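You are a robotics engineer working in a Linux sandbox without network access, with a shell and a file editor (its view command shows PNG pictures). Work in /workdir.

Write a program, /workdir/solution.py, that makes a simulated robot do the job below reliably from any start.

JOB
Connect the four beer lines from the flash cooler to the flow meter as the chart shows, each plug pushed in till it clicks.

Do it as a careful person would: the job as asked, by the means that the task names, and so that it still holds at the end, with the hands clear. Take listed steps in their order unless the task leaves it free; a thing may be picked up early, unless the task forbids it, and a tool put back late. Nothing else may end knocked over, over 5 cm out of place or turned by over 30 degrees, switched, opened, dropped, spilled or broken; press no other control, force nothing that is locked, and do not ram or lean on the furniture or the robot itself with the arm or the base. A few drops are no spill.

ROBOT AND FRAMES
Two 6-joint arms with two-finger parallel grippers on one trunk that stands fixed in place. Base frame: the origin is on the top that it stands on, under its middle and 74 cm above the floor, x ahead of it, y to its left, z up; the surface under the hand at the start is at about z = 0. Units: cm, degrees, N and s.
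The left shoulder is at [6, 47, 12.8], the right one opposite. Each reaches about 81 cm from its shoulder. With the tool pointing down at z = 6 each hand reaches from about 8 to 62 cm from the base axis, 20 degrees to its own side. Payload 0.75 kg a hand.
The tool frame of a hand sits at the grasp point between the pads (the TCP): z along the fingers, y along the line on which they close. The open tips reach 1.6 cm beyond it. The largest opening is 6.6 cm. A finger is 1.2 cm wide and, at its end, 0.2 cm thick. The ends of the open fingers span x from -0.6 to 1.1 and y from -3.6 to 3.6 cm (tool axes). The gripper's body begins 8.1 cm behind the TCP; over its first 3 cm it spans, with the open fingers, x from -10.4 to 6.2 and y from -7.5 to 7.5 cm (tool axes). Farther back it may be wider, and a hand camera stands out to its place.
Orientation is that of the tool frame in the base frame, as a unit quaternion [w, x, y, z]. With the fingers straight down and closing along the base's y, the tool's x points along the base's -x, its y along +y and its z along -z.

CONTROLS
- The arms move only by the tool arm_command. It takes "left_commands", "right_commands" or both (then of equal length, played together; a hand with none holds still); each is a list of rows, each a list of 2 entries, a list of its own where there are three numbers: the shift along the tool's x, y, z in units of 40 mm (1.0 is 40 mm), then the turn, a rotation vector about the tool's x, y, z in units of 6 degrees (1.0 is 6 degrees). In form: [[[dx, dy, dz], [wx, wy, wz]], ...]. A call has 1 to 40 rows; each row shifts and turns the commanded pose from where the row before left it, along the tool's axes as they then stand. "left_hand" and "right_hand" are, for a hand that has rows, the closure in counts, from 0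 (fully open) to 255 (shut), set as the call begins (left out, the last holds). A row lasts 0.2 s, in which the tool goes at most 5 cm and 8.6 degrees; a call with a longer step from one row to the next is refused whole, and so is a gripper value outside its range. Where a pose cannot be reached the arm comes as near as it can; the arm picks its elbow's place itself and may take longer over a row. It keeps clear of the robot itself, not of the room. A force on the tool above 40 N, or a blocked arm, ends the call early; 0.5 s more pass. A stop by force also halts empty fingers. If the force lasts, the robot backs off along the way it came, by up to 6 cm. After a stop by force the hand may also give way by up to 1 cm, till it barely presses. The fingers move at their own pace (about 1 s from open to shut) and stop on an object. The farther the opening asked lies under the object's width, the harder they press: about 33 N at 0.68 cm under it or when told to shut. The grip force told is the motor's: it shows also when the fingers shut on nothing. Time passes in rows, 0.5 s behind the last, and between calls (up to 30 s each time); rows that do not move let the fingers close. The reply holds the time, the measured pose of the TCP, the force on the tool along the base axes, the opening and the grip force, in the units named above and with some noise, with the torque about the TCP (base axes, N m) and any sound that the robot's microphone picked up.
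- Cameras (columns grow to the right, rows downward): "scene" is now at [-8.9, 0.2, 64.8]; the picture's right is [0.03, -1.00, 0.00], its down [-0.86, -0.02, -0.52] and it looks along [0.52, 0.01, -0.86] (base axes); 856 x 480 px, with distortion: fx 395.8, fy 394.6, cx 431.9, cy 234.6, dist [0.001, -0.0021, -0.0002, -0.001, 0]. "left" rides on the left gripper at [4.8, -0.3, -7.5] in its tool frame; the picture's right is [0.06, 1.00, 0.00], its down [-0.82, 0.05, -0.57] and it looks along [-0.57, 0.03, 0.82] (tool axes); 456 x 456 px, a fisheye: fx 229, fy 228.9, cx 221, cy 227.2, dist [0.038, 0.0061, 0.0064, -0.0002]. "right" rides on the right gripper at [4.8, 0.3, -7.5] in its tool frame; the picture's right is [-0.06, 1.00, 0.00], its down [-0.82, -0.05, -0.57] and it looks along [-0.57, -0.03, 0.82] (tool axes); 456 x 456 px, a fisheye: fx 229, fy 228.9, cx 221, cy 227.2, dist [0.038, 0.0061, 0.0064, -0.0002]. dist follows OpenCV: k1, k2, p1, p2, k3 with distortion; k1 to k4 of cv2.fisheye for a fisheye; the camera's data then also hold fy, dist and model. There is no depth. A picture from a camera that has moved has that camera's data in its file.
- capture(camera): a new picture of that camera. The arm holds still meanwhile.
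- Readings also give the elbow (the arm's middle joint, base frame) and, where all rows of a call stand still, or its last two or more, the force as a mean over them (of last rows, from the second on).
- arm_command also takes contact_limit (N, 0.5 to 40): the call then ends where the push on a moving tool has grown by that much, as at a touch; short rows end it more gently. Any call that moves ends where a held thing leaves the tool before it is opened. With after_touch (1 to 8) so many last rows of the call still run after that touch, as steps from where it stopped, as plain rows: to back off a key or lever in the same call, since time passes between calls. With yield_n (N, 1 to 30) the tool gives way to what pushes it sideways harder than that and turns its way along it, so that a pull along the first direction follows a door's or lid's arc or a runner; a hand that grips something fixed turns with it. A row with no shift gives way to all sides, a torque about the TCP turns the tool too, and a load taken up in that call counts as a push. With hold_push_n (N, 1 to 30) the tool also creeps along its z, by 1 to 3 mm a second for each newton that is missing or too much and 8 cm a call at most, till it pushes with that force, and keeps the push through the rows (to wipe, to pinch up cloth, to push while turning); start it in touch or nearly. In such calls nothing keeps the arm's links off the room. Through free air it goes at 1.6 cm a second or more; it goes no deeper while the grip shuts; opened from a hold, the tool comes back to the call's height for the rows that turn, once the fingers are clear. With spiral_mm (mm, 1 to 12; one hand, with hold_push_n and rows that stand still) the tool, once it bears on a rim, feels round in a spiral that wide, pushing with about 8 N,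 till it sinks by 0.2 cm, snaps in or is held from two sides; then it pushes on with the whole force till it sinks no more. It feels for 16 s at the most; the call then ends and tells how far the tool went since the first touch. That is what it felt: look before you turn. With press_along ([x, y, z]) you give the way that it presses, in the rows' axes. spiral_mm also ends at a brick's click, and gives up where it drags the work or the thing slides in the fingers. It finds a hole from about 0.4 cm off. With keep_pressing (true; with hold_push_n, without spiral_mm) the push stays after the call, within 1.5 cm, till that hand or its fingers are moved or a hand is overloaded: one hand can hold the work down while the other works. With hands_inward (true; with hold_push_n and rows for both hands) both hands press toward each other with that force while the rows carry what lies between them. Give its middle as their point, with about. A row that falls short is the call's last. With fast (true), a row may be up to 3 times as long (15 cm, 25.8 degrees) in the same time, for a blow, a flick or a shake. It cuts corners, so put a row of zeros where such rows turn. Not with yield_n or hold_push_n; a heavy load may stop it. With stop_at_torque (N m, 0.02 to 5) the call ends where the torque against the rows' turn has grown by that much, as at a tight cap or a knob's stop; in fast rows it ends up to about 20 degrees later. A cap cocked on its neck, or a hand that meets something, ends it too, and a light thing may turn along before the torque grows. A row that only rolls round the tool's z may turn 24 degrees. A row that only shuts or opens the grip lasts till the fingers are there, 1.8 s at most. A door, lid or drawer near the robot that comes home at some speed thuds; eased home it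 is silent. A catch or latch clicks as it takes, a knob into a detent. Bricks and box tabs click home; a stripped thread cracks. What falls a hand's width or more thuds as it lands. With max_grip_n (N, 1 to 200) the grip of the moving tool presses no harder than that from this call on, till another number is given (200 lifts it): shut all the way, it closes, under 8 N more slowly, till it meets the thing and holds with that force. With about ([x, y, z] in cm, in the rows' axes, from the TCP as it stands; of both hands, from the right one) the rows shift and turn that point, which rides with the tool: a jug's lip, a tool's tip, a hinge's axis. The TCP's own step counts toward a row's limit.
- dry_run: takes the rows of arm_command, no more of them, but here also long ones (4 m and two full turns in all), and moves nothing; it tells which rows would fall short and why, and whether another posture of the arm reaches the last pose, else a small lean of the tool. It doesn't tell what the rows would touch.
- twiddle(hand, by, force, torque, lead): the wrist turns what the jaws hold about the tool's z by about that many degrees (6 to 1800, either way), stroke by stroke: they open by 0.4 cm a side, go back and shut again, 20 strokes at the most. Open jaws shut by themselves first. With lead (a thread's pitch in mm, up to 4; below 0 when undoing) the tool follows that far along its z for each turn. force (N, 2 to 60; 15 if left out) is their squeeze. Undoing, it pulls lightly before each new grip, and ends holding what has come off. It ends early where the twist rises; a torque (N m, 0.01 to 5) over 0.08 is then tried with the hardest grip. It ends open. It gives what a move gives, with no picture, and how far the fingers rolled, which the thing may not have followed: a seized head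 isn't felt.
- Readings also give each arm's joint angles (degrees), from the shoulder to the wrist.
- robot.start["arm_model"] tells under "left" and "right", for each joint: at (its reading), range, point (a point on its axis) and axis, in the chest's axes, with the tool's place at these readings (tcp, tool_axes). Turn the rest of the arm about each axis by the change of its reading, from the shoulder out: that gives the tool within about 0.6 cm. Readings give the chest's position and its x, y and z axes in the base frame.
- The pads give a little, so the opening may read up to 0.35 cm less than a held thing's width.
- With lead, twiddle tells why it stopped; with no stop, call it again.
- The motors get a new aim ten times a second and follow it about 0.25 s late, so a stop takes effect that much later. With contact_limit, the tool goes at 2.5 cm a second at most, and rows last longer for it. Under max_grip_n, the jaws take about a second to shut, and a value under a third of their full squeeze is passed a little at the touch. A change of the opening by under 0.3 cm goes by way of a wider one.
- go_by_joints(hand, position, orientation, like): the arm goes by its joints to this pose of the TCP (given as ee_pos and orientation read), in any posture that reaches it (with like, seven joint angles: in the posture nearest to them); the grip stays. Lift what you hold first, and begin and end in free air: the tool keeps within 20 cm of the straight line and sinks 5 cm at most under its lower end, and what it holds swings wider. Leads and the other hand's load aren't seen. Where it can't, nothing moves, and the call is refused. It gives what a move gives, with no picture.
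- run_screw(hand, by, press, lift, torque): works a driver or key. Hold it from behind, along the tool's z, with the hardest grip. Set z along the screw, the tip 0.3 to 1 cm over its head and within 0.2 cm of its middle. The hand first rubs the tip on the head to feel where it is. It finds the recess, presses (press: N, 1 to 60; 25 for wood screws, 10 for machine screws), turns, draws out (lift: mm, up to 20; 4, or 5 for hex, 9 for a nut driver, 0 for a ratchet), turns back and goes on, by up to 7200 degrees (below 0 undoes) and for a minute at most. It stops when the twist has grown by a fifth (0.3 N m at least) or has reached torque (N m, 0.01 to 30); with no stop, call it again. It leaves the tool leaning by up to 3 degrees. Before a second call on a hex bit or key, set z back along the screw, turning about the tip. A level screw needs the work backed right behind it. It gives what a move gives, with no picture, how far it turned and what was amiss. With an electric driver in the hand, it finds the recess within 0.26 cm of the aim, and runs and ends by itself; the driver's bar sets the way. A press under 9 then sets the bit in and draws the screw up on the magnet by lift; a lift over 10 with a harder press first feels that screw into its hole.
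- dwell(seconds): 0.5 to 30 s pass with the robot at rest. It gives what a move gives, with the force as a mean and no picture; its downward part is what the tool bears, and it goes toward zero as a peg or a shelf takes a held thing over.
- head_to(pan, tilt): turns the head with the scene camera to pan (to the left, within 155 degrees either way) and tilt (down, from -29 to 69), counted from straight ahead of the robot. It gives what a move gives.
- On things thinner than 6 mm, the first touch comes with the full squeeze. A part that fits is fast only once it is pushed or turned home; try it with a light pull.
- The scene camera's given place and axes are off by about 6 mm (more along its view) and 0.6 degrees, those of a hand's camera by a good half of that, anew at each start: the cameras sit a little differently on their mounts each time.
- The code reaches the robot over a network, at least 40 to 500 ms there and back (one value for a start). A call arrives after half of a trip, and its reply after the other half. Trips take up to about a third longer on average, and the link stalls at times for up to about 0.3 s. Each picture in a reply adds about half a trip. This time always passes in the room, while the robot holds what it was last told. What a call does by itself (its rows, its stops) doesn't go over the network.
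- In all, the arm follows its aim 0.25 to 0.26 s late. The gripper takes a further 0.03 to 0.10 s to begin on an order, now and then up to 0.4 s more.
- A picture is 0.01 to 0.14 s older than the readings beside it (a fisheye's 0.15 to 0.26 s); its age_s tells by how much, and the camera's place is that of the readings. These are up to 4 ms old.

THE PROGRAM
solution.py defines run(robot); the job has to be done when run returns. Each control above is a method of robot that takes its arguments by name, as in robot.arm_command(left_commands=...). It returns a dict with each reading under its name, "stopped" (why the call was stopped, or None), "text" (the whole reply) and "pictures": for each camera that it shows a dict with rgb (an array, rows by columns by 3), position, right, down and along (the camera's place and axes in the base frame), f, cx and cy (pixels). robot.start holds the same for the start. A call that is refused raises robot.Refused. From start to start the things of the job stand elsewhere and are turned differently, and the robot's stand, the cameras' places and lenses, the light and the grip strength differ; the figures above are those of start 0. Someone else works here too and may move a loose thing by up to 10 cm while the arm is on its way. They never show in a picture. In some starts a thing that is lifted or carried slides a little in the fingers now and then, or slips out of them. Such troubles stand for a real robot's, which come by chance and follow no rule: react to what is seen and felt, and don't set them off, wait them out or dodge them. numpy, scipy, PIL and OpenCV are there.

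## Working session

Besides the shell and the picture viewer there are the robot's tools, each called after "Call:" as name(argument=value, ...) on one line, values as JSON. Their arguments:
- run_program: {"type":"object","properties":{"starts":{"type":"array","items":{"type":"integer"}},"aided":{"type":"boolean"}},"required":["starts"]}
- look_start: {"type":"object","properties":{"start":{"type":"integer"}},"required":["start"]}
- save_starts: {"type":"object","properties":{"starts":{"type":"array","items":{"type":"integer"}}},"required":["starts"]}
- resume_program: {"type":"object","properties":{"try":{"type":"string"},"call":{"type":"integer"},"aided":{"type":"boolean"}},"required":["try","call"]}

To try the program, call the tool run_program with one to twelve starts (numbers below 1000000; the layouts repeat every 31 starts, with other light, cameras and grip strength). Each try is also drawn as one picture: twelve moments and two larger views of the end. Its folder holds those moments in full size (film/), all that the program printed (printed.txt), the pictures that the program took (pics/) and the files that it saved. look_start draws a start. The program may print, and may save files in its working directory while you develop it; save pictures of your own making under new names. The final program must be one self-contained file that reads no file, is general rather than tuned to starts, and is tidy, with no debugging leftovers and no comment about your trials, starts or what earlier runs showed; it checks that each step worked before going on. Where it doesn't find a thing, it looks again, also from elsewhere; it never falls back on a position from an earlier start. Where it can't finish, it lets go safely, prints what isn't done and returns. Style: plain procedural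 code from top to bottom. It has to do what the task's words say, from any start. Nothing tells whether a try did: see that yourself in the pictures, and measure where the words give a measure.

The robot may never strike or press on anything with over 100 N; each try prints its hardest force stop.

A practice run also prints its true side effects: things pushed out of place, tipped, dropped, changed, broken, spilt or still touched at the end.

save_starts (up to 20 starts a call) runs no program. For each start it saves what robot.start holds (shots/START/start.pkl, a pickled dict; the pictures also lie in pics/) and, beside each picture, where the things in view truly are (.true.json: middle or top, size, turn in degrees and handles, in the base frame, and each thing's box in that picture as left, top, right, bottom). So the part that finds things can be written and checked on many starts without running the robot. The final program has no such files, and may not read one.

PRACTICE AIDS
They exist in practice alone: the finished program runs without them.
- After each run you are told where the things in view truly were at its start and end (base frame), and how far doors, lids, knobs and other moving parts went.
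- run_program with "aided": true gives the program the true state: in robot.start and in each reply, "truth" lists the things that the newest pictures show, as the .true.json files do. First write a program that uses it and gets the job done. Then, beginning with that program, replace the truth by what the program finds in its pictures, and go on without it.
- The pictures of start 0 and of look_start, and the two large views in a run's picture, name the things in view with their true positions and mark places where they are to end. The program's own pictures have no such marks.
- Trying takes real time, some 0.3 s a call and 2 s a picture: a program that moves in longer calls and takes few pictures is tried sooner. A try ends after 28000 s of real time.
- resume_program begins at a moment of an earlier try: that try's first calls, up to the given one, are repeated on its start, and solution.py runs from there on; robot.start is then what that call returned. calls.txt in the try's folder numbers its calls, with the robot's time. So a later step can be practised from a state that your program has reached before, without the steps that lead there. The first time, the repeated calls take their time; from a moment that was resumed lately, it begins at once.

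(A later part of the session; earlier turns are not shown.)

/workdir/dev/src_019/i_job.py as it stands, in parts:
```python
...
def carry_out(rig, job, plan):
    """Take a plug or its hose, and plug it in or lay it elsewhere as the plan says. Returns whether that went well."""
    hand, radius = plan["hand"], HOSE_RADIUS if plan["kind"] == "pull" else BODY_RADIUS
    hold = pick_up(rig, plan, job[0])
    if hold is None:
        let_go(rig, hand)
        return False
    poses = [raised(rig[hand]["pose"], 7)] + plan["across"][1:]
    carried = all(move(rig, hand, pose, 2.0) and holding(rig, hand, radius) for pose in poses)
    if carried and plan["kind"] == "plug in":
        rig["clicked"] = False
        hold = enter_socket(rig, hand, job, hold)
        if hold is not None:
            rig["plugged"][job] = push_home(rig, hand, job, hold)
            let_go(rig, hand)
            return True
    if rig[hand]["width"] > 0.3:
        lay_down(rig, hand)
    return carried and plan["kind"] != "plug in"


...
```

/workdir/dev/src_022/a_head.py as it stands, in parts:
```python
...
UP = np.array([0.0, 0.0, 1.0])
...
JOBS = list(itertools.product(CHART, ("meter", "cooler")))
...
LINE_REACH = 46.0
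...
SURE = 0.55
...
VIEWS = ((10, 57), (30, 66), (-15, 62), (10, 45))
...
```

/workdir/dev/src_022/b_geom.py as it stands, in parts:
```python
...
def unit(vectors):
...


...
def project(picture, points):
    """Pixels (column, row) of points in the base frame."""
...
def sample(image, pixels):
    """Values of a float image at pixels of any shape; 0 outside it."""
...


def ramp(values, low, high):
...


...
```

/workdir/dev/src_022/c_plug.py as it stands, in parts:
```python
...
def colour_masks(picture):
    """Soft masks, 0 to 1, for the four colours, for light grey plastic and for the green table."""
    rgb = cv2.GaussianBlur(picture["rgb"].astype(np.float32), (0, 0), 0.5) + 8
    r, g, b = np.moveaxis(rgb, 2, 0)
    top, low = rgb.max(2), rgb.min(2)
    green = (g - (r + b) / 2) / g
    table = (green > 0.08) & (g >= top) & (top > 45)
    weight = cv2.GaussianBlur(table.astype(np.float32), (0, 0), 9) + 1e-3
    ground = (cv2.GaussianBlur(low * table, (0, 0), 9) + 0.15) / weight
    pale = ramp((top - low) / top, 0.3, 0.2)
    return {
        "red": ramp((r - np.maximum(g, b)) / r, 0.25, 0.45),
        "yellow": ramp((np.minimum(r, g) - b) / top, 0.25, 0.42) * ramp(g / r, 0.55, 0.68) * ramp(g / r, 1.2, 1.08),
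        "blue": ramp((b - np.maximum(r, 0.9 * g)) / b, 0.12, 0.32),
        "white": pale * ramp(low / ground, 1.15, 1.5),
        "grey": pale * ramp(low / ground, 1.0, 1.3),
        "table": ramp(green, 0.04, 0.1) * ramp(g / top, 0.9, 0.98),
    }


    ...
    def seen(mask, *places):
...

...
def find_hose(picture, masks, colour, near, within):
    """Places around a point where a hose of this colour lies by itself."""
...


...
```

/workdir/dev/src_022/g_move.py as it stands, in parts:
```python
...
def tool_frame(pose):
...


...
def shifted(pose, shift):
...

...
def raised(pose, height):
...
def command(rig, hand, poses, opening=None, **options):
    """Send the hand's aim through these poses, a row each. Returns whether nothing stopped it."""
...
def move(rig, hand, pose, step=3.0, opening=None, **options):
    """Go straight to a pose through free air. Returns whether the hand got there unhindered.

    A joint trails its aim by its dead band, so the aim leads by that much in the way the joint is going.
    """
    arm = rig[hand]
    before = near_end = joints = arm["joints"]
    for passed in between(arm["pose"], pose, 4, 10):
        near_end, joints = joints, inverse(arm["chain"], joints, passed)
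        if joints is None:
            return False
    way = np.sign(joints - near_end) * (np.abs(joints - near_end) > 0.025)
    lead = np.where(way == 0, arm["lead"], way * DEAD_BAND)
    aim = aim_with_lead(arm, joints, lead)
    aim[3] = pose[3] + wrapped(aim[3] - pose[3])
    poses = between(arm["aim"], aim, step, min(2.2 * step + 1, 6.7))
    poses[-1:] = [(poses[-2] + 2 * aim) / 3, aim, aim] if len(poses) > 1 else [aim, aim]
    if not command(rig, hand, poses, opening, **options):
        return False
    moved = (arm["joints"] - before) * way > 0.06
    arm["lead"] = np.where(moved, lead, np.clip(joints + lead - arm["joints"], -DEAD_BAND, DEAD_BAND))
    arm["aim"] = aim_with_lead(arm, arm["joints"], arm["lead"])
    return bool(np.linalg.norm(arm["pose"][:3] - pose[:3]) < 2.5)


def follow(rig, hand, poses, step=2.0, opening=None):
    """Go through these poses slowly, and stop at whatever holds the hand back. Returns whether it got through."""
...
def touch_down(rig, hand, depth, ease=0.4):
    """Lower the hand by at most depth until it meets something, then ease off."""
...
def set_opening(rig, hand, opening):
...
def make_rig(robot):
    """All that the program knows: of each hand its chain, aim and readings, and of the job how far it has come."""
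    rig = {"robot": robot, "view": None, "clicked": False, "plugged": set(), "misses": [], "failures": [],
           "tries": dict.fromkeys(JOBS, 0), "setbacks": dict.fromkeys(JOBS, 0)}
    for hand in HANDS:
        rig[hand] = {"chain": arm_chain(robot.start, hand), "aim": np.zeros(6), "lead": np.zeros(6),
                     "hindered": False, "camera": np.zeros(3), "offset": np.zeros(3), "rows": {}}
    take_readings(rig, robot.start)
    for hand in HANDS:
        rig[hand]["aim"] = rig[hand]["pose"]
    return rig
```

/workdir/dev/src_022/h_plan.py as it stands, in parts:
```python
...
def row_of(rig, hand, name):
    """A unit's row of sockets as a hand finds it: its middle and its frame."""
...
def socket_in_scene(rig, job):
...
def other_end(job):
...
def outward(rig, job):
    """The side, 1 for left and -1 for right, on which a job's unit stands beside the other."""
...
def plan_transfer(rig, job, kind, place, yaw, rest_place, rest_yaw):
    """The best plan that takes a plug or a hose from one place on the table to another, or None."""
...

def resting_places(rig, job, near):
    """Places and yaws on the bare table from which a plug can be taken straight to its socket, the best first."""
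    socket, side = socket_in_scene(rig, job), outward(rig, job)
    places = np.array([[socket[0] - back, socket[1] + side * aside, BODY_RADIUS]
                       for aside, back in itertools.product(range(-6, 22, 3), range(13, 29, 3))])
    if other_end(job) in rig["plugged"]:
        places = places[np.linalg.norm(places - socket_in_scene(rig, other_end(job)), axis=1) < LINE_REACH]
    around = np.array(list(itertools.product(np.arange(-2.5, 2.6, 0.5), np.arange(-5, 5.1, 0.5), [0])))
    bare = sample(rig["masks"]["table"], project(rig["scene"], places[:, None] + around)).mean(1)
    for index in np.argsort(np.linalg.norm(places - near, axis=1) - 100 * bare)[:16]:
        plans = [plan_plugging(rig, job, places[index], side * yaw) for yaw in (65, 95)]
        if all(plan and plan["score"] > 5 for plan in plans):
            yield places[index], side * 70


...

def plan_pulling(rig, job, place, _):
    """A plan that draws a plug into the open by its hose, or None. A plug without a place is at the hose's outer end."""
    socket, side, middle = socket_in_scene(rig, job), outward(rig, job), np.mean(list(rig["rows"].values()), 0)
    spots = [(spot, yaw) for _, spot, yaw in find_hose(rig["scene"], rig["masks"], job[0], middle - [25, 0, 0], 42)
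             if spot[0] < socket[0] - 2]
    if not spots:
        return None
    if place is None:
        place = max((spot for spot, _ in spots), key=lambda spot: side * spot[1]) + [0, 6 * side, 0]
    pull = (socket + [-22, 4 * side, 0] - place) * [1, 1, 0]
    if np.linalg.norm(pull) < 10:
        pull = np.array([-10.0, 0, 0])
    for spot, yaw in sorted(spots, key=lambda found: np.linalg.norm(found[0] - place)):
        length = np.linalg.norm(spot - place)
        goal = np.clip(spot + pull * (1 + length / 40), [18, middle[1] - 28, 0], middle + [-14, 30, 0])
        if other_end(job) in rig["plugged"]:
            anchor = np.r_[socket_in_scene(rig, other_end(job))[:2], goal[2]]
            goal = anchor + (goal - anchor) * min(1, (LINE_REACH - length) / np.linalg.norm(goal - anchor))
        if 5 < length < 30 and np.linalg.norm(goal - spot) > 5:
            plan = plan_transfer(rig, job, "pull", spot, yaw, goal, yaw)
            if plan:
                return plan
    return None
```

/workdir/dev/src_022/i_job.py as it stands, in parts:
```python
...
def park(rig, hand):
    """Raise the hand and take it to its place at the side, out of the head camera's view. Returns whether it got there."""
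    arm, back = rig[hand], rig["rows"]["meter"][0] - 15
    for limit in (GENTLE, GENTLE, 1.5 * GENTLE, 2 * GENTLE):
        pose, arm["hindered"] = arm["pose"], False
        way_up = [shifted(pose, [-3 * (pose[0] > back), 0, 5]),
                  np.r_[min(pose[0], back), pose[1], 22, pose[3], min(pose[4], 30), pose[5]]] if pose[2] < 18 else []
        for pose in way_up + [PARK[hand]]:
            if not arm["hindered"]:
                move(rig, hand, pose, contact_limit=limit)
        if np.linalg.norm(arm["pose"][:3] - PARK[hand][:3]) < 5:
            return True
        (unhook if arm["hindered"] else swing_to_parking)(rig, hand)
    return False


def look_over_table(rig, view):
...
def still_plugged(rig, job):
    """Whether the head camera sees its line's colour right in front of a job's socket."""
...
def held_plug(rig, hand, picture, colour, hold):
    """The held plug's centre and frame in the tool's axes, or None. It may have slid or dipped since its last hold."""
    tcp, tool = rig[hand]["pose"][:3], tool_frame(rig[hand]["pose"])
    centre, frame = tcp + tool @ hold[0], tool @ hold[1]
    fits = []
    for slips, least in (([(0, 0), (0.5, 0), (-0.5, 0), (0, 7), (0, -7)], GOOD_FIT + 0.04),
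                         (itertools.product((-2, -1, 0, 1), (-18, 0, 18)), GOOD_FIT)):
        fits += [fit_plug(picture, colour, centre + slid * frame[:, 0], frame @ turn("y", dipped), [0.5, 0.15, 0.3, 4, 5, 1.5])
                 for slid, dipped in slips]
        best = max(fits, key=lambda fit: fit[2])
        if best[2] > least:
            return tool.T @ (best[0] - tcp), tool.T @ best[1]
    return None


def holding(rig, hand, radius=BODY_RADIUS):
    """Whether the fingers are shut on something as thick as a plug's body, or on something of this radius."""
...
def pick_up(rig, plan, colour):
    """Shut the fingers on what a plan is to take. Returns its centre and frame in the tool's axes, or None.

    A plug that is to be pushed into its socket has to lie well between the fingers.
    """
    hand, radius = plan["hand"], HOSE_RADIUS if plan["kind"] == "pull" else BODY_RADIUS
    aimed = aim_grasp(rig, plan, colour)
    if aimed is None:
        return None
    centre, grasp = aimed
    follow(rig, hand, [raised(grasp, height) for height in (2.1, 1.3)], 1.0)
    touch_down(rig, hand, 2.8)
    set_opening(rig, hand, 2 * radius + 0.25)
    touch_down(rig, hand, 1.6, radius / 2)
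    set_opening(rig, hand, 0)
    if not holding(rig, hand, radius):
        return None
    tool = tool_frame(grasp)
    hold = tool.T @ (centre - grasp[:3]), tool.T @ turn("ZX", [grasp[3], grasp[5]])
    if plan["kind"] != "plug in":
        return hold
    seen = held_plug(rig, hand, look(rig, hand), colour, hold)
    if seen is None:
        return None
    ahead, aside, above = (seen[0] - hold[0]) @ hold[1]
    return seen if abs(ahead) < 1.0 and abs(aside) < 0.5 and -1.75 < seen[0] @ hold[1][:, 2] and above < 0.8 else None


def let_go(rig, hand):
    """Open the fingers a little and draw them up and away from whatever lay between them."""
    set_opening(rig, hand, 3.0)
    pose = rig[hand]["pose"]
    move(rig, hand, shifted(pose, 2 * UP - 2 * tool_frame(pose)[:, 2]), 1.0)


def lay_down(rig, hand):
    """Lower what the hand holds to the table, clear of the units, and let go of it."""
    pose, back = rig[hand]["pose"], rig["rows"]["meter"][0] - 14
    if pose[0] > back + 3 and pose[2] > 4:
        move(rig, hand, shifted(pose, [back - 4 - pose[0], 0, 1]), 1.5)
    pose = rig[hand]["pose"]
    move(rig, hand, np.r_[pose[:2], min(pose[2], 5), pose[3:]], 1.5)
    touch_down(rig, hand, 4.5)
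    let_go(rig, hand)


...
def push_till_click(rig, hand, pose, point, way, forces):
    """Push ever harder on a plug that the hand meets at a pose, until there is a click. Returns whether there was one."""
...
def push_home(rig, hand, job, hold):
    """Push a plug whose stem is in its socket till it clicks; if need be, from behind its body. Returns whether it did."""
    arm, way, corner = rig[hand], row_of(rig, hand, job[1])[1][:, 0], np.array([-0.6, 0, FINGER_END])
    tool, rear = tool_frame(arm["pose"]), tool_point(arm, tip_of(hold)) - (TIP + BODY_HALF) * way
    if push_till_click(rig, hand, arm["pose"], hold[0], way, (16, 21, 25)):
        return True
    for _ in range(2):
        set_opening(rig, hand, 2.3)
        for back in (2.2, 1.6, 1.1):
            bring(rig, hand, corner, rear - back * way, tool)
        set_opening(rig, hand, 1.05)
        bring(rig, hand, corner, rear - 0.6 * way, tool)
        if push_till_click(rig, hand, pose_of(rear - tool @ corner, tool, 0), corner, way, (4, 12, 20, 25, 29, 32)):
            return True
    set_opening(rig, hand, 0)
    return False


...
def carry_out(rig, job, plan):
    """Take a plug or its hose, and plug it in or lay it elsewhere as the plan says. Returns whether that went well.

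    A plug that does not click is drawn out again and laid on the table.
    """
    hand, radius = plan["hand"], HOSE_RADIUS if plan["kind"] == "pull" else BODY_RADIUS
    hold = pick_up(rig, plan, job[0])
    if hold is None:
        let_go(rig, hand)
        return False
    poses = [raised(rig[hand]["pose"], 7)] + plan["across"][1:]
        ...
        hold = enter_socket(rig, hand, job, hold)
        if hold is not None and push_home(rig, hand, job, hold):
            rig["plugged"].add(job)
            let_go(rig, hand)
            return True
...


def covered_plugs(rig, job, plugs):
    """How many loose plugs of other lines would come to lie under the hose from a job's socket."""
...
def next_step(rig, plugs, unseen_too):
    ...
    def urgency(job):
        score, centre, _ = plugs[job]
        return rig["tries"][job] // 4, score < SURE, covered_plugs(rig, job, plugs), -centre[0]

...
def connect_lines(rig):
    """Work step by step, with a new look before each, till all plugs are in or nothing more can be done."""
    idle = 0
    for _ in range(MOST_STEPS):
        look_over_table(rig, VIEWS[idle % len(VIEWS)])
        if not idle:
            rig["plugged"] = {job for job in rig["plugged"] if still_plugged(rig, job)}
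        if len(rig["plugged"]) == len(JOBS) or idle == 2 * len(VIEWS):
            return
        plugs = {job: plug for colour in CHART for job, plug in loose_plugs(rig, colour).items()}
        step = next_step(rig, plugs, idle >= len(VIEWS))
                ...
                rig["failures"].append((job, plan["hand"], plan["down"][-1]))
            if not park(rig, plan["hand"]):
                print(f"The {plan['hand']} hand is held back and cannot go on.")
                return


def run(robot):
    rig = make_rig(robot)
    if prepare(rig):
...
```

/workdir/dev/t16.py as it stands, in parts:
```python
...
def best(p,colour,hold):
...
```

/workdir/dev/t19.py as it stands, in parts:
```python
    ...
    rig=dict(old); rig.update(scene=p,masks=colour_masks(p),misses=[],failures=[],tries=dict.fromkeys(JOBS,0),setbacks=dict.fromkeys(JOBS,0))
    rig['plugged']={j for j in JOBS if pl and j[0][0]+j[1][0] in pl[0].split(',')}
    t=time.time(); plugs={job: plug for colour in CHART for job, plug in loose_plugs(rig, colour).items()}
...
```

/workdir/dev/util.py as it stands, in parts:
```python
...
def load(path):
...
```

View /workdir/dev/a.png

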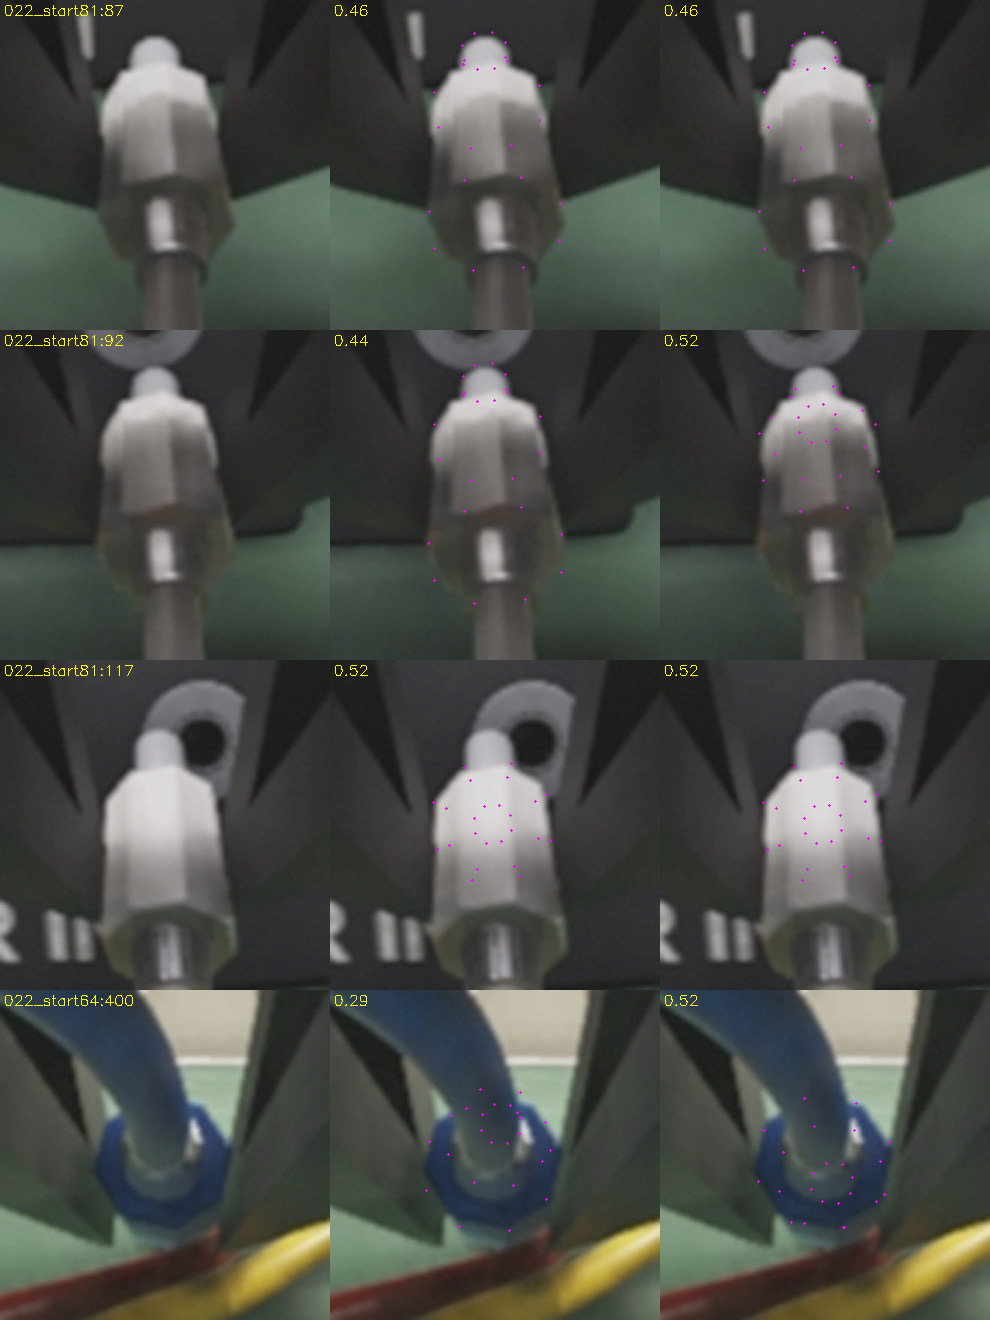

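```bash
cd /workdir; ls shots | tr '\n' ' '; ls shots/3/pics; python3 - <<'E'
import json,glob
t=json.load(open(glob.glob('/workdir/shots/3/pics/*scene*.true.json')[0]))
T=t['things'] if isinstance(t,dict) else t
for x in T:
    if 'line' in x['name']: print(x)
E
ls dev/t1[0-7].py | xargs head -3 | cut -c1-150
```

```text
0 1 10 11 12 13 14 15 16 17 18 19 2 20 21 22 23 24 25 26 27 28 29 3 30 4 5 6 7 8 9 000_left.json
000_left.png
000_left.true.json
000_right.json
000_right.png
000_right.true.json
000_scene.json
000_scene.png
000_scene.true.json
{'name': 'yellow beer line', 'centre': [43.5, 16.7, 0.4], 'corners': [[39.9, 43.0, 0.8], [46.6, -9.7, 0.8], [46.6, -9.7, 0.8], [39.9, 43.0, 0.8]], 'top_z': 0.8, 'box': [254, 232, 501, 245]}
{'name': 'yellow line plug', 'centre': [39.6, 45.4, 0.8], 'size': [1.6, 1.6, 5.3], 'yaw': 1.0, 'tilt': 90, 'foot_top_z': [0.0, 1.6], 'box': [228, 239, 254, 247]}
{'name': 'yellow line plug', 'centre': [46.8, -12.2, 0.8], 'size': [1.6, 1.6, 5.3], 'yaw': 21.0, 'tilt': 90, 'foot_top_z': [0.0, 1.6], 'box': [500, 230, 525, 237]}
{'name': 'red beer line', 'centre': [25.9, 7.3, 0.4], 'corners': [[24.9, 34.0, 0.8], [26.5, -19.4, 0.8], [26.5, -19.4, 0.8], [24.9, 34.0, 0.8]], 'top_z': 0.8, 'box': [270, 303, 557, 325]}
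{'name': 'red line plug', 'centre': [24.8, 36.4, 0.8], 'size': [1.6, 1.6, 5.3], 'yaw': 11.0, 'tilt': 90, 'foot_top_z': [0.0, 1.6], 'box': [243, 304, 272, 313]}
{'name': 'red line plug', 'centre': [26.6, -21.9, 0.8], 'size': [1.6, 1.6, 5.3], 'yaw': 13.0, 'tilt': 90, 'foot_top_z': [0.0, 1.6], 'box': [557, 317, 587, 327]}
{'name': 'blue beer line', 'centre': [41.4, 4.0, 0.4], 'corners': [[36.9, 30.4, 0.8], [47.5, -22.0, 0.8], [47.5, -22.0, 0.8], [36.9, 30.4, 0.8]], 'top_z': 0.8, 'box': [308, 232, 557, 260]}
{'name': 'blue line plug', 'centre': [36.8, 32.8, 0.8], 'size': [1.6, 1.6, 5.3], 'yaw': 7.0, 'tilt': 90, 'foot_top_z': [0.0, 1.6], 'box': [282, 254, 309, 262]}
{'name': 'blue line plug', 'centre': [48.0, -24.4, 0.8], 'size': [1.6, 1.6, 5.3], 'yaw': 5.0, 'tilt': 90, 'foot_top_z': [0.0, 1.6], 'box': [557, 229, 582, 237]}
{'name': 'white beer line', 'centre': [46.9, 2.2, 0.6], 'corners': [[42.2, -23.9, 0.8], [42.2, -23.9, 0.8], [49.3, 28.3, 0.8], [49.3, 28.3, 0.8]], 'top_z': 1.0, 'box': [332, 212, 570, 255]}
{'name': 'white line plug', 'centre': [49.1, 30.7, 0.8], 'size': [1.6, 1.6, 5.3], 'yaw': 161.0, 'tilt': 90, 'foot_top_z': [0.0, 1.6], 'box': [309, 211, 333, 218]}
{'name': 'white line plug', 'centre': [42.0, -26.4, 0.8], 'size': [1.6, 1.6, 5.3], 'yaw': -5.0, 'tilt': 90, 'foot_top_z': [0.0, 1.6], 'box': [570, 250, 597, 259]}
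==> dev/t10.py <==
exec(open('dev/util.py').read())
LOG,CMD,rig,P=runlog('016')
from scipy.optimize import minimize

==> dev/t11.py <==
exec(open('dev/util.py').read())
LOG,CMD,rig,P=runlog(sys.argv[1])
a,b=int(sys.argv[2]),int(sys.argv[3])

==> dev/t12.py <==
exec(open('dev/util.py').read())
LOG,CMD,rig,P=runlog('017_start5')
p=[P[k] for k in sorted(P) if P[k]['cam']=='scene'][0]

==> dev/t13.py <==
exec(open('dev/util.py').read())
for run in sys.argv[1:]:
  LOG,CMD,rig,P=runlog(run)

==> dev/t14.py <==
exec(open('dev/util.py').read())
S=fits()
K=[k for k,s in S.items() if s['colour'] in('red','yellow','blue') and not s['held'] and s['p']['pose'][2]<6.5][::4]

==> dev/t15.py <==
exec(open('dev/util.py').read())
S=fits()
K=[k for k,s in S.items() if not s['held']]

==> dev/t16.py <==
exec(open('dev/util.py').read())
# end-to-end: refit the touch picture of each insertion, compare the aim with where the tip was when captured
out=[]

==> dev/t17.py <==
exec(open('dev/util.py').read())
out={}
for d in sorted(sum([glob.glob(f'runs/{a}*/log.pkl') for a in sys.argv[1:]],[])):
```

```bash
cd /workdir; cat > dev/t27.py <<'E'
exec(open('dev/util.py').read())
# colour of white / yellow plugs and hose ends in start pictures, and the table's
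for s in range(31):
    p=pickle.load(open(f'shots/{s}/start.pkl','rb'))['pictures']['scene']
    t=json.load(open(f'shots/{s}/pics/000_scene.true.json')); T=t['things'] if isinstance(t,dict) else t
    rgb=cv2.GaussianBlur(p['rgb'].astype(np.float32),(0,0),.5)+8; out=''
    for col in ('white','yellow'):
        v=[]
        for x in T:
            if x['name']==col+' line plug':
                q=project(p,np.array(x['centre'])+[0,0,.5]).round().astype(int)
                if 3<q[0]<850 and 3<q[1]<476:
                    c=rgb[q[1]-1:q[1]+2,q[0]-1:q[0]+2].reshape(-1,3); c=np.median(c,0); v.append('%s %.2f'%(c.astype(int),(c[:2].min()-c[2])/c.max()))
        out+=' | '+col[0]+' '+' '.join(v)
    m=colour_masks(p)['table']>.9; tb=np.median(rgb[m],0)
    print(s,tb.astype(int),'%.2f'%((tb[1]-tb[0])/tb[1]),'%.2f'%np.percentile(((rgb[...,1]-rgb[...,0])/rgb[...,1])[cv2.erode(m.astype(np.uint8),np.ones((15,15)))>0],2),out)
E
python3 dev/t27.py
```

```text
0 [ 93 119 101] 0.22 0.16  | w [180 185 186] -0.03 [219 229 228] -0.04 | y [ 88 107  95] -0.07 [214 199  71] 0.60
1 [103 122  99] 0.16 0.10  | w [220 215 210] 0.02 [225 219 211] 0.04 | y [216 191  51] 0.64 [228 204  74] 0.57Traceback (most recent call last):
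  File "/workdir/dev/t27.py", line 5, in <module>
    t=json.load(open(f'shots/{s}/pics/000_scene.true.json')); T=t['things'] if isinstance(t,dict) else t
                ~~~~^^^^^^^^^^^^^^^^^^^^^^^^^^^^^^^^^^^^^^^
FileNotFoundError: [Errno 2] No such file or directory: 'shots/2/pics/000_scene.true.json'
```

```bash
cd /workdir; ls shots/2/pics shots/12/pics; sed -i "s|json.load(open(f'shots/{s}/pics/000_scene.true.json'))|json.load(open(glob.glob(f'shots/{s}/pics/*scene.true.json')[0]))|; s|^for s in range(31):|for s in [s for s in range(31) if glob.glob(f'shots/{s}/pics/*scene.true.json')]:|" dev/t27.py; python3 dev/t27.py | cut -c1-150
```

```text
shots/12/pics:
000_left.json
000_left.png
000_left.true.json
000_right.json
000_right.png
000_right.true.json
000_scene.json
000_scene.png
000_scene.true.json

shots/2/pics:
000_left.json
000_left.png
000_right.json
000_right.png
000_scene.json
000_scene.png
0 [ 93 119 101] 0.22 0.16  | w [180 185 186] -0.03 [219 229 228] -0.04 | y [ 88 107  95] -0.07 [214 199  71] 0.60
1 [103 122  99] 0.16 0.10  | w [220 215 210] 0.02 [225 219 211] 0.04 | y [216 191  51] 0.64 [228 204  74] 0.57
3 [ 93 113  90] 0.17 0.12  | w [71 79 65] 0.06 [71 84 68] 0.03 | y [110  95  37] 0.53 [57 61 42] 0.25
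4 [ 93 106  84] 0.12 0.07  | w [79 80 65] 0.17 [137 132 119] 0.10 | y [75 78 49] 0.34 [130 116  49] 0.51
5 [103 116  93] 0.10 0.05  | w [202 186 177] 0.04 [89 98 79] 0.10 | y [101  86  46] 0.39 [90 90 49] 0.45
7 [105 125 100] 0.16 0.11  | w [76 87 70] 0.06 [101 124  96] 0.03 | y [ 95 116  90] 0.05 [102 116  89] 0.11
8 [79 99 84] 0.20 0.15  | w [180 182 178] 0.01 [146 155 148] -0.01 | y [179 167  83] 0.47 [191 165  58] 0.56
9 [109 130 102] 0.16 0.11  | w [242 235 223] 0.05 [217 212 201] 0.05 | y [242 214  61] 0.63 [218 195  72] 0.56
10 [80 98 83] 0.18 0.14  | w [211 211 207] 0.02 [157 158 154] 0.02 | y [200 174  56] 0.58 [183 174  85] 0.49
11 [ 95 114  93] 0.17 0.13  | w [229 228 220] 0.04 [236 234 226] 0.03 | y [221 191  53] 0.62 [236 210  66] 0.61
12 [112 141 118] 0.21 0.15  | w [ 85 107  89] -0.03 [ 82 104  87] -0.05 | y [ 91 109  88] 0.03 [ 84 104  88] -0.03
13 [ 82 100  85] 0.19 0.14  | w [196 196 194] 0.01 [174 175 169] 0.03 | y [198 169  48] 0.61 [166 143  54] 0.53
15 [103 132 112] 0.22 0.16  | w [161 167 157] 0.02 [141 151 142] -0.01 | y [ 99 108  64] 0.32 [120 110  49] 0.51
16 [106 127 106] 0.16 0.11  | w [223 222 217] 0.02 [127 135 126] 0.01 | y [227 211  94] 0.51 [101 107  99] 0.02
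17 [ 92 107  82] 0.14 0.10  | w [62 71 53] 0.13 [86 99 74] 0.13 | y [68 75 53] 0.19 [ 87 103  63] 0.23
18 [ 97 112  87] 0.13 0.09  | w [154 152 140] 0.08 [218 210 199] 0.05 | y [166 156 101] 0.33 [217 193  77] 0.54
19 [ 98 118  95] 0.17 0.13  | w [208 206 198] 0.04 [159 162 149] 0.06 | y [216 197  73] 0.57 [208 186  75] 0.53
20 [ 90 114  96] 0.22 0.16  | w [87 97 90] -0.03 [197 197 192] 0.03 | y [215 203  91] 0.52 [204 181  52] 0.63
22 [ 83 104  85] 0.20 0.15  | w [198 198 190] 0.04 [186 190 182] 0.02 | y [207 186  53] 0.64 [157 153  81] 0.46
23 [104 122  96] 0.15 0.10  | w [214 208 195] 0.06 [220 215 206] 0.04 | y [223 198  64] 0.60 [215 190  58] 0.61
25 [102 118  96] 0.14 0.09  | w [102 102  90] 0.11 [87 86 77] 0.10 | y [106  94  48] 0.43 [151 126  40] 0.57
26 [103 119  94] 0.13 0.08  | w [227 217 203] 0.06 [195 190 179] 0.06 | y [243 211  73] 0.57 [194 181  99] 0.42
27 [ 88 107  87] 0.17 0.12  | w [ 92 104  88] 0.04 [190 188 181] 0.04 | y [107 113  74] 0.29 [212 192  74] 0.56
29 [107 130 105] 0.17 0.13  | w [230 229 219] 0.05 [248 245 238] 0.03 | y [234 210  61] 0.64 [252 233  95] 0.55
30 [ 87 107  87] 0.19 0.14  | w [75 93 76] -0.01 [ 83 106  84] -0.01 | y [80 98 79] 0.00 [ 87 110  88] -0.01
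```

```bash
cd /workdir; python3 - <<'E'
import re
def sub(path, old, new):
    s=open(path).read(); assert s.count(old)==1,(path,old,s.count(old)); open(path,'w').write(s.replace(old,new))

# masks
sub('src/c_plug.py','''    pale = ramp((top - low) / top, 0.3, 0.2)
    return {
        "red": ramp((r - np.maximum(g, b)) / r, 0.25, 0.45),
        "yellow": ramp((np.minimum(r, g) - b) / top, 0.25, 0.42) * ramp(g / r, 0.55, 0.68) * ramp(g / r, 1.2, 1.08),
''','''    glare = 1 + 1.6 * ramp(top, 215, 258)
    yellow = ramp(glare * (np.minimum(r, g) - b) / top, 0.25, 0.42) * ramp(g / r, 0.55, 0.68) * ramp(g / r, 1.2, 1.08)
    pale = ramp((top - low) / top, 0.3, 0.2) * (1 - yellow)
    return {
        "red": ramp((r - np.maximum(g, b)) / r, 0.25, 0.45),
        "yellow": yellow,
''')
sub('src/c_plug.py','''ramp(g / top, 0.9, 0.98),''','''ramp(g / top, 0.9, 0.98) * (1 - yellow),''')
sub('src/c_plug.py','''    """Soft masks, 0 to 1, for the four colours, for light grey plastic and for the green table."""''',
'''    """Soft masks, 0 to 1, for the four colours, for light grey plastic and for the green table.

    Yellow fades in bright light, so less of it is asked for there.
    """''')

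# held plug
sub('src/i_job.py','''    centre, frame = tcp + tool @ hold[0], tool @ hold[1]
    fits = []
    for slips, least''','''    centre, frame, fits = tcp + tool @ hold[0], tool @ hold[1], []

    def worth(fit):
        return fit[2] - 0.05 * np.linalg.norm(fit[0] - centre) - 0.15 * np.linalg.norm(fit[1][:, 0] - frame[:, 0])

    for slips, least''')
sub('src/i_job.py','''        best = max(fits, key=lambda fit: fit[2])
        if best[2] > least:''','''        best = max(fits, key=worth)
        if best[2] > least:''')

# pick up
sub('src/i_job.py','''    A plug that is to be pushed into its socket has to lie well between the fingers.
''','''    A hose may lie on others, so it is also tried higher up.
    A plug that is to be pushed into its socket has to lie well between the fingers.
''')
sub('src/i_job.py','''    touch_down(rig, hand, 1.6, radius / 2)
    set_opening(rig, hand, 0)
    if not holding''','''    touch_down(rig, hand, 1.6, max(radius / 2 - 0.009 * abs(grasp[5]), 0.15))
    set_opening(rig, hand, 0)
    for _ in range(3 * (plan["kind"] == "pull")):
        if rig[hand]["width"] < 0.34:
            set_opening(rig, hand, 1.8)
            follow(rig, hand, [raised(rig[hand]["pose"], 1.2)], 1.0)
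            set_opening(rig, hand, 0)
    if not holding''')
sub('src/i_job.py','-1.75 < seen[0]','-1.87 < seen[0]')

# lay down
sub('src/i_job.py','''        move(rig, hand, shifted(pose, [back - 4 - pose[0], 0, 1]), 1.5)
    pose = rig[hand]["pose"]
    move(rig, hand, np.r_[pose[:2], min(pose[2], 5), pose[3:]], 1.5)
''','''        follow(rig, hand, [shifted(pose, [back - 4 - pose[0], 0, 1])], 1.5)
    pose = rig[hand]["pose"]
    follow(rig, hand, [np.r_[pose[:2], min(pose[2], 5), pose[3:]]], 1.5)
''')
sub('src/i_job.py','''def let_go(rig, hand):
    """Open the fingers a little and draw them up and away from whatever lay between them."""
    set_opening(rig, hand, 3.0)
    pose = rig[hand]["pose"]
    move(rig, hand, shifted(pose, 2 * UP - 2 * tool_frame(pose)[:, 2]), 1.0)
''','''def drawn_off(pose):
    """The pose at which the fingers are clear of whatever lay between them at this one."""
    return shifted(pose, 2 * UP - 2 * tool_frame(pose)[:, 2])


def let_go(rig, hand):
    set_opening(rig, hand, 3.0)
    move(rig, hand, drawn_off(rig[hand]["pose"]), 1.0)
''')
sub('src/i_job.py','''    """Push a plug whose stem is in its socket till it clicks; if need be, from behind its body. Returns whether it did."""
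''','''    """Push a plug whose stem is in its socket till it clicks; if need be, from behind its body. Returns whether it did.

    A plug that does not click is drawn out again.
    """
''')
sub('src/i_job.py','''    set_opening(rig, hand, 0)
    return False

''','''    set_opening(rig, hand, 0)
    move(rig, hand, shifted(arm["pose"], -3 * way), 1.0)
    return False


def push_again(rig, job):
    """Make sure of a plug that is in: take it as it was held, and push once more."""
    hand, seat = rig["plugged"][job]
    above = drawn_off(seat)
    poses = [shifted(above, [-12, 0, 9]), shifted(above, [-3, 0, 4]), above, seat]
    if move(rig, hand, poses[0], opening=3.0) and follow(rig, hand, poses[1:], 1.0):
        set_opening(rig, hand, 0)
        if holding(rig, hand):
            rig["clicked"] = False
            push_till_click(rig, hand, rig[hand]["pose"], np.zeros(3), row_of(rig, hand, job[1])[1][:, 0], (16, 21, 25))
        let_go(rig, hand)

''')
sub('src/i_job.py','''    """Take a plug or its hose, and plug it in or lay it elsewhere as the plan says. Returns whether that went well.

    A plug that does not click is drawn out again and laid on the table.
    """
''','''    """Take a plug or its hose, and plug it in or lay it elsewhere as the plan says. Returns whether that went well."""
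''')
sub('src/i_job.py','''        if hold is not None and push_home(rig, hand, job, hold):
            rig["plugged"].add(job)
''','''        seat = shifted(rig[hand]["pose"], [0.3, 0, 0])
        if hold is not None and push_home(rig, hand, job, hold):
            rig["plugged"][job] = hand, seat
''')
sub('src/i_job.py','''score < SURE, covered_plugs(rig, job, plugs), -centre[0]''','''score < SURE, covered_plugs(rig, job, plugs), rig["setbacks"][job] // 2, -centre[0]''')
sub('src/i_job.py','''{job for job in rig["plugged"] if still_plugged(rig, job)}''','''{job: seat for job, seat in rig["plugged"].items() if still_plugged(rig, job)}''')
sub('src/i_job.py','''    """Work step by step, with a new look before each, till all plugs are in or nothing more can be done."""
    idle = 0
''','''    """Work step by step, with a new look before each, till all plugs are in or nothing more can be done.

    At the end, the plugs whose lines may have been tugged get another push.
    """
    idle = 0
''')
sub('src/i_job.py','''        if len(rig["plugged"]) == len(JOBS) or idle == 2 * len(VIEWS):
            return
''','''        if len(rig["plugged"]) == len(JOBS) or idle == 2 * len(VIEWS):
            break
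''')
sub('src/i_job.py','''            if not park(rig, plan["hand"]):
                print(f"The {plan['hand']} hand is held back and cannot go on.")
                return
''','''            if not park(rig, plan["hand"]):
                return
    for job in sorted(rig["tugged"] & set(rig["plugged"])):
        push_again(rig, job)
        if not park(rig, rig["plugged"][job][0]):
            return
''')
sub('src/i_job.py','''        (unhook if arm["hindered"] else swing_to_parking)(rig, hand)
    return False
''','''        (unhook if arm["hindered"] else swing_to_parking)(rig, hand)
    print(f"The {hand} hand is held back and cannot go on.")
    return False
''')
sub('src/g_move.py','''    if not command(rig, hand, poses, opening, **options):
        return False
''','''    if not command(rig, hand, poses, opening, **options):
        rig["tugged"].update(rig["plugged"])
        return False
''')
sub('src/g_move.py','''    A joint trails its aim by its dead band, so the aim leads by that much in the way the joint is going.
''','''    A joint trails its aim by its dead band, so the aim leads by that much in the way the joint is going.
    What stops the hand on its way may be a line, so the plugs that are in then count as tugged.
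''')
sub('src/g_move.py','''"plugged": set(), "misses": [], "failures": [],
           "tries"''','''"plugged": {}, "tugged": set(), "misses": [], "failures": [],
           "tries"''')

# pulling
s=open('src/h_plan.py').read()
s=s[:s.index('def plan_pulling')]+'''def free_hose(rig, job):
    """Places and yaws at which a job's hose can be taken: off the units, and where it no longer hangs from a socket."""
    middle, hung = np.mean(list(rig["rows"].values()), 0), other_end(job) in rig["plugged"]
    return [(spot, yaw) for _, spot, yaw in find_hose(rig["scene"], rig["masks"], job[0], middle - [25, 0, 0], 42)
            if spot[0] < middle[0] - 2 and not (hung and np.linalg.norm(spot - socket_in_scene(rig, other_end(job))) < 14)]


def plan_pulling(rig, job, place, _):
    """A plan that draws a plug into the open by its hose, or None. A plug without a place is at the hose's far end.

    The hose is taken near the plug, where it crosses no other and has not been missed before.
    """
    def trouble(found):
        missed = sum(failed == job and np.linalg.norm((grasp[:3] - found[0])[:2]) < 4 for failed, _, grasp in rig["failures"])
        return np.linalg.norm(found[0] - place) + 8 * missed - 60 * bare_share(rig, found[0][None], 4, 4)[0]

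    socket, side, middle = socket_in_scene(rig, job), outward(rig, job), np.mean(list(rig["rows"].values()), 0)
    anchor, spots = socket_in_scene(rig, other_end(job)) * [1, 1, 0], free_hose(rig, job)
    if not spots:
        return None
    if place is None:
        end = max((spot for spot, _ in spots), key=lambda spot: np.linalg.norm(spot - anchor))
        place = end + 6 * unit(end - anchor)
    pull = (socket + [-22, 4 * side, 0] - place) * [1, 1, 0]
    if np.linalg.norm(pull) < 10:
        pull = np.array([-10.0, 0, 0])
    for spot, yaw in sorted(spots, key=trouble):
        length = np.linalg.norm(spot - place)
        goal = np.clip(spot + pull * (1 + length / 40), [18, middle[1] - 28, 0], middle + [-14, 30, 0])
        if other_end(job) in rig["plugged"]:
            goal = anchor + (goal - anchor) * min(1, (LINE_REACH - length) / np.linalg.norm(goal - anchor))
        if 5 < length < 30 and np.linalg.norm(goal - spot) > 5:
            plan = plan_transfer(rig, job, "pull", spot, yaw, goal, yaw)
            if plan:
                return plan
    return None
'''
open('src/h_plan.py','w').write(s)
sub('src/h_plan.py','''def resting_places(rig, job, near):''','''def bare_share(rig, places, ahead, aside):
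    """How much of the table is bare within these distances of each place."""
    around = np.array(list(itertools.product(np.linspace(-ahead, ahead, 21), np.linspace(-aside, aside, 21), [0])))
    return sample(rig["masks"]["table"], project(rig["scene"], places[:, None] + around)).mean(1)


def resting_places(rig, job, near):''')
sub('src/h_plan.py','''    around = np.array(list(itertools.product(np.arange(-2.5, 2.6, 0.5), np.arange(-5, 5.1, 0.5), [0])))
    bare = sample(rig["masks"]["table"], project(rig["scene"], places[:, None] + around)).mean(1)
    for index in np.argsort(np.linalg.norm(places - near, axis=1) - 100 * bare)[:16]:''','''    for index in np.argsort(np.linalg.norm(places - near, axis=1) - 100 * bare_share(rig, places, 2.5, 5))[:16]:''')
E
sed -i "s/rig\['plugged'\]={j for j in JOBS if/rig['plugged']={j:0 for j in JOBS if/" dev/t19.py
cat >> dev/t19.py <<'E'
    for j in JOBS:
        if j not in rig['plugged'] and j not in plugs:
            q=plan_pulling(rig,j,None,None); print('unseen',j,q and (q['hand'],q['down'][-1].round(),q['across'][-1][:2].round(),q['score']))
E
python3 dev/t19.py 022_start82:433:ym,rm,rc,wm,wc,bm,bc 022_start82:20 022_start72:438:ym,yc,rm,rc,wc,bm,bc 022_start72:77 022_start59:20; python3 dev/t18.py 022_start82:20 022_start82:433 022_start72:20 022_start62:196
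```

```text
## 022_start82:433:ym,rm,rc,wm,wc,bm,bc [46.25 -2.25  5.  ] 2.5s
yc 0.40 [-3.  6.] -120.0 cov 0  | - 0s | - 4s | pull l [  3  14 -130  45  0.]>[33 42.] 8 0s
next (('yellow', 'cooler'), 'pull')
## 022_start82:20 [46.25 -2.25  5.  ] 2.4s
rc 0.97 [26. 50.] 80.0 cov 0  | plug in l [26 49 80 45 20.]>[35 36.] 8 0s | move l [26 50 80 25 10.]>[30 57.] 13 5s | pull l [25 45 80 5 0.]>[23 33.] 5 1s
rm 0.60 [17. -7.] -100.0 cov 0  | plug in l [ 17  -6 -100  33  0.]>[36 1.] 12 2s | move l [ 17  -6 -100  25  0.]>[21 -8.] 13 8s | - 0s
wm 1.00 [43. -7.] -70.0 cov 2  | plug in r [ 43 -7 -70 22 20.]>[ 37 -11.] 1 1s | move l [ 42 -6 -70 25 20.]>[33 -7.] 6 6s | pull l [ 40  3 -70 25  0.]>[18 -6.] -0 1s
wc 0.84 [40. 49.] 90.0 cov 0  | plug in l [ 40 49 90 45 -20.]>[35 31.] -2 0s | move l [40 49 90 5 0.]>[30 34.] 13 3s | pull l [ 41 43 -80 25  0.]>[22 26.] 6 1s
yc 0.97 [-1.  6.] -160.0 cov 0  | - 0s | - 3s | pull l [ 15  11 -170  25  0.]>[33 43.] 2 1s
ym 0.92 [ 41. -13.] -80.0 cov 0  | plug in l [ 40 -12 -80 45 20.]>[35 6.] 1 1s | move r [ 41 -13 -80  5 20.]>[ 34 -12.] 9 7s | pull l [ 37  1 -60 25  0.]>[18 21.] 8 1s
bc 0.98 [32. 50.] 90.0 cov 0  | plug in l [32 49 90 45 0.]>[36 20.] 12 0s | move l [32 49 90 25 0.]>[30 34.] 14 4s | pull l [ 33 42 -80 25  0.]>[23 10.] 14 1s
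bm 0.84 [37. -8.] -80.0 cov 1  | plug in r [ 38 -7 -80 22 10.]>[37 -5.] 11 2s | move l [ 37 -7 -80 25 10.]>[33 -7.] 13 5s | pull l [ 35  9 -80 25  0.]>[18 8.] 14 1s
next (('yellow', 'meter'), 'plug in')
## 022_start72:438:ym,yc,rm,rc,wc,bm,bc [52.5 -8.   5. ] 1.3s
wm 0.58 [49. -4.] 0.0 cov 0  | - 1s | - 17s | pull l [ 30  0 -50 25  0.]>[34 4.] 14 1s
next (('white', 'meter'), 'pull')
## 022_start72:77 [52.5 -8.   5. ] 2.3s
rm 0.99 [ 16. -30.] -100.0 cov 0  | plug in r [ 15 -27 -100  22 -10.]>[41 -3.] 9 2s | move r [ 15 -27 -100  25 -10.]>[ 23 -24.] 12 7s | pull r [ 15 -20 90 25  0.]>[33 5.] 10 1s
rc 0.91 [25. 27.] 80.0 cov 1  | plug in l [24 28 80 45 0.]>[40 32.] 12 0s | move l [25 28 80 25 0.]>[30 28.] 14 5s | pull l [ 23 20 -90 25  0.]>[17 20.] 14 1s
wm 1.00 [ 52. -17.] -80.0 cov 0  | - 1s | - 23s | pull l [ 44  4 -70  5  0.]>[17 -1.] 4 1s
wc 0.98 [41. 39.] 70.0 cov 0  | plug in l [40 40 70 45 0.]>[41 26.] 12 0s | move l [40 40 70 25 0.]>[30 41.] 14 5s | pull l [37 35 70 25 0.]>[26 23.] 14 1s
ym 0.96 [ 38. -20.] -60.0 cov 0  | plug in r [ 37 -18 -60 22  0.]>[41 2.] 10 2s | move r [ 37 -17 -60 25  0.]>[ 32 -18.] 14 8s | pull l [ 32 -5 -70 25  0.]>[21 17.] 10 1s
yc 0.96 [47. 30.] 90.0 cov 0  | - 0s | move l [ 46 32 90  5 -30.]>[30 33.] 6 3s | pull l [45 13 60 25 0.]>[21 3.] 6 1s
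bc 0.90 [37. 45.] 80.0 cov 0  | plug in l [36 45 80 45 0.]>[42 15.] 12 0s | move l [36 46 80 25 0.]>[30 36.] 14 4s | pull l [ 36 39 -90 25  0.]>[29 8.] 14 1s
bm 0.74 [ 32. -13.] -90.0 cov 0  | plug in r [ 31 -11 -90 22 10.]>[41 -9.] 10 1s | move r [ 31 -11 -90  5  0.]>[ 26 -12.] 13 6s | pull l [ 32  10 -100  25  0.]>[17 10.] 10 1s
next (('white', 'meter'), 'pull')
## 022_start59:20 [46.   -2.25  5.  ] 2.3s
rc 0.97 [18. 40.] 80.0 cov 1  | plug in l [19 38 80 45 20.]>[37 35.] 1 0s | move l [19 39 80 25 20.]>[28 38.] 3 2s | - 0s
rm 0.89 [ 13. -16.] -90.0 cov 0  | plug in r [ 14 -18 -90 22 -10.]>[37 -2.] 9 1s | move r [ 14 -18 -90 25 -10.]>[ 18 -19.] 13 4s | pull r [14 -9 90 45 0.]>[28 7.] -2 0s
wc 0.99 [36. 33.] 120.0 cov 0  | - 0s | move l [ 36 32 -60 25  0.]>[31 33.] 10 2s | pull l [ 39 28 -70 45  0.]>[25 30.] 7 0s
wm 0.98 [ 40. -22.] -90.0 cov 1  | plug in r [ 40 -24 -90 22 10.]>[ 36 -13.] 11 1s | move r [ 40 -25 -90  5  0.]>[ 34 -22.] 13 5s | pull r [ 41 -18 90 25  0.]>[22 -9.] 10 1s
yc 0.84 [40. 50.] 90.0 cov 0  | plug in l [ 40 49 90 45 -20.]>[36 24.] 1 0s | move l [41 49 90 5 0.]>[34 45.] 13 2s | pull l [ 41 45 -90 25  0.]>[23 21.] 14 1s
ym 0.76 [45. -7.] -80.0 cov 0  | - 1s | - 11s | - 0s
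bc 0.87 [21. 40.] 90.0 cov 0  | plug in l [22 38 90 45 0.]>[36 19.] 12 0s | move l [23 38 90 25 10.]>[28 39.] 13 2s | pull l [ 23 31 -80  5  0.]>[26 12.] 13 1s
bm 0.76 [ 25. -17.] -90.0 cov 1  | plug in r [ 26 -19 -90 22  0.]>[36 -7.] 13 1s | move r [ 26 -19 -90 25  0.]>[ 21 -19.] 14 4s | pull r [ 25 -14 -80 25  0.]>[ 19 -14.] 14 1s
next (('yellow', 'cooler'), 'plug in')
2.2081644535064697
2.9000861644744873
2.5221328735351562
3.663511037826538
```

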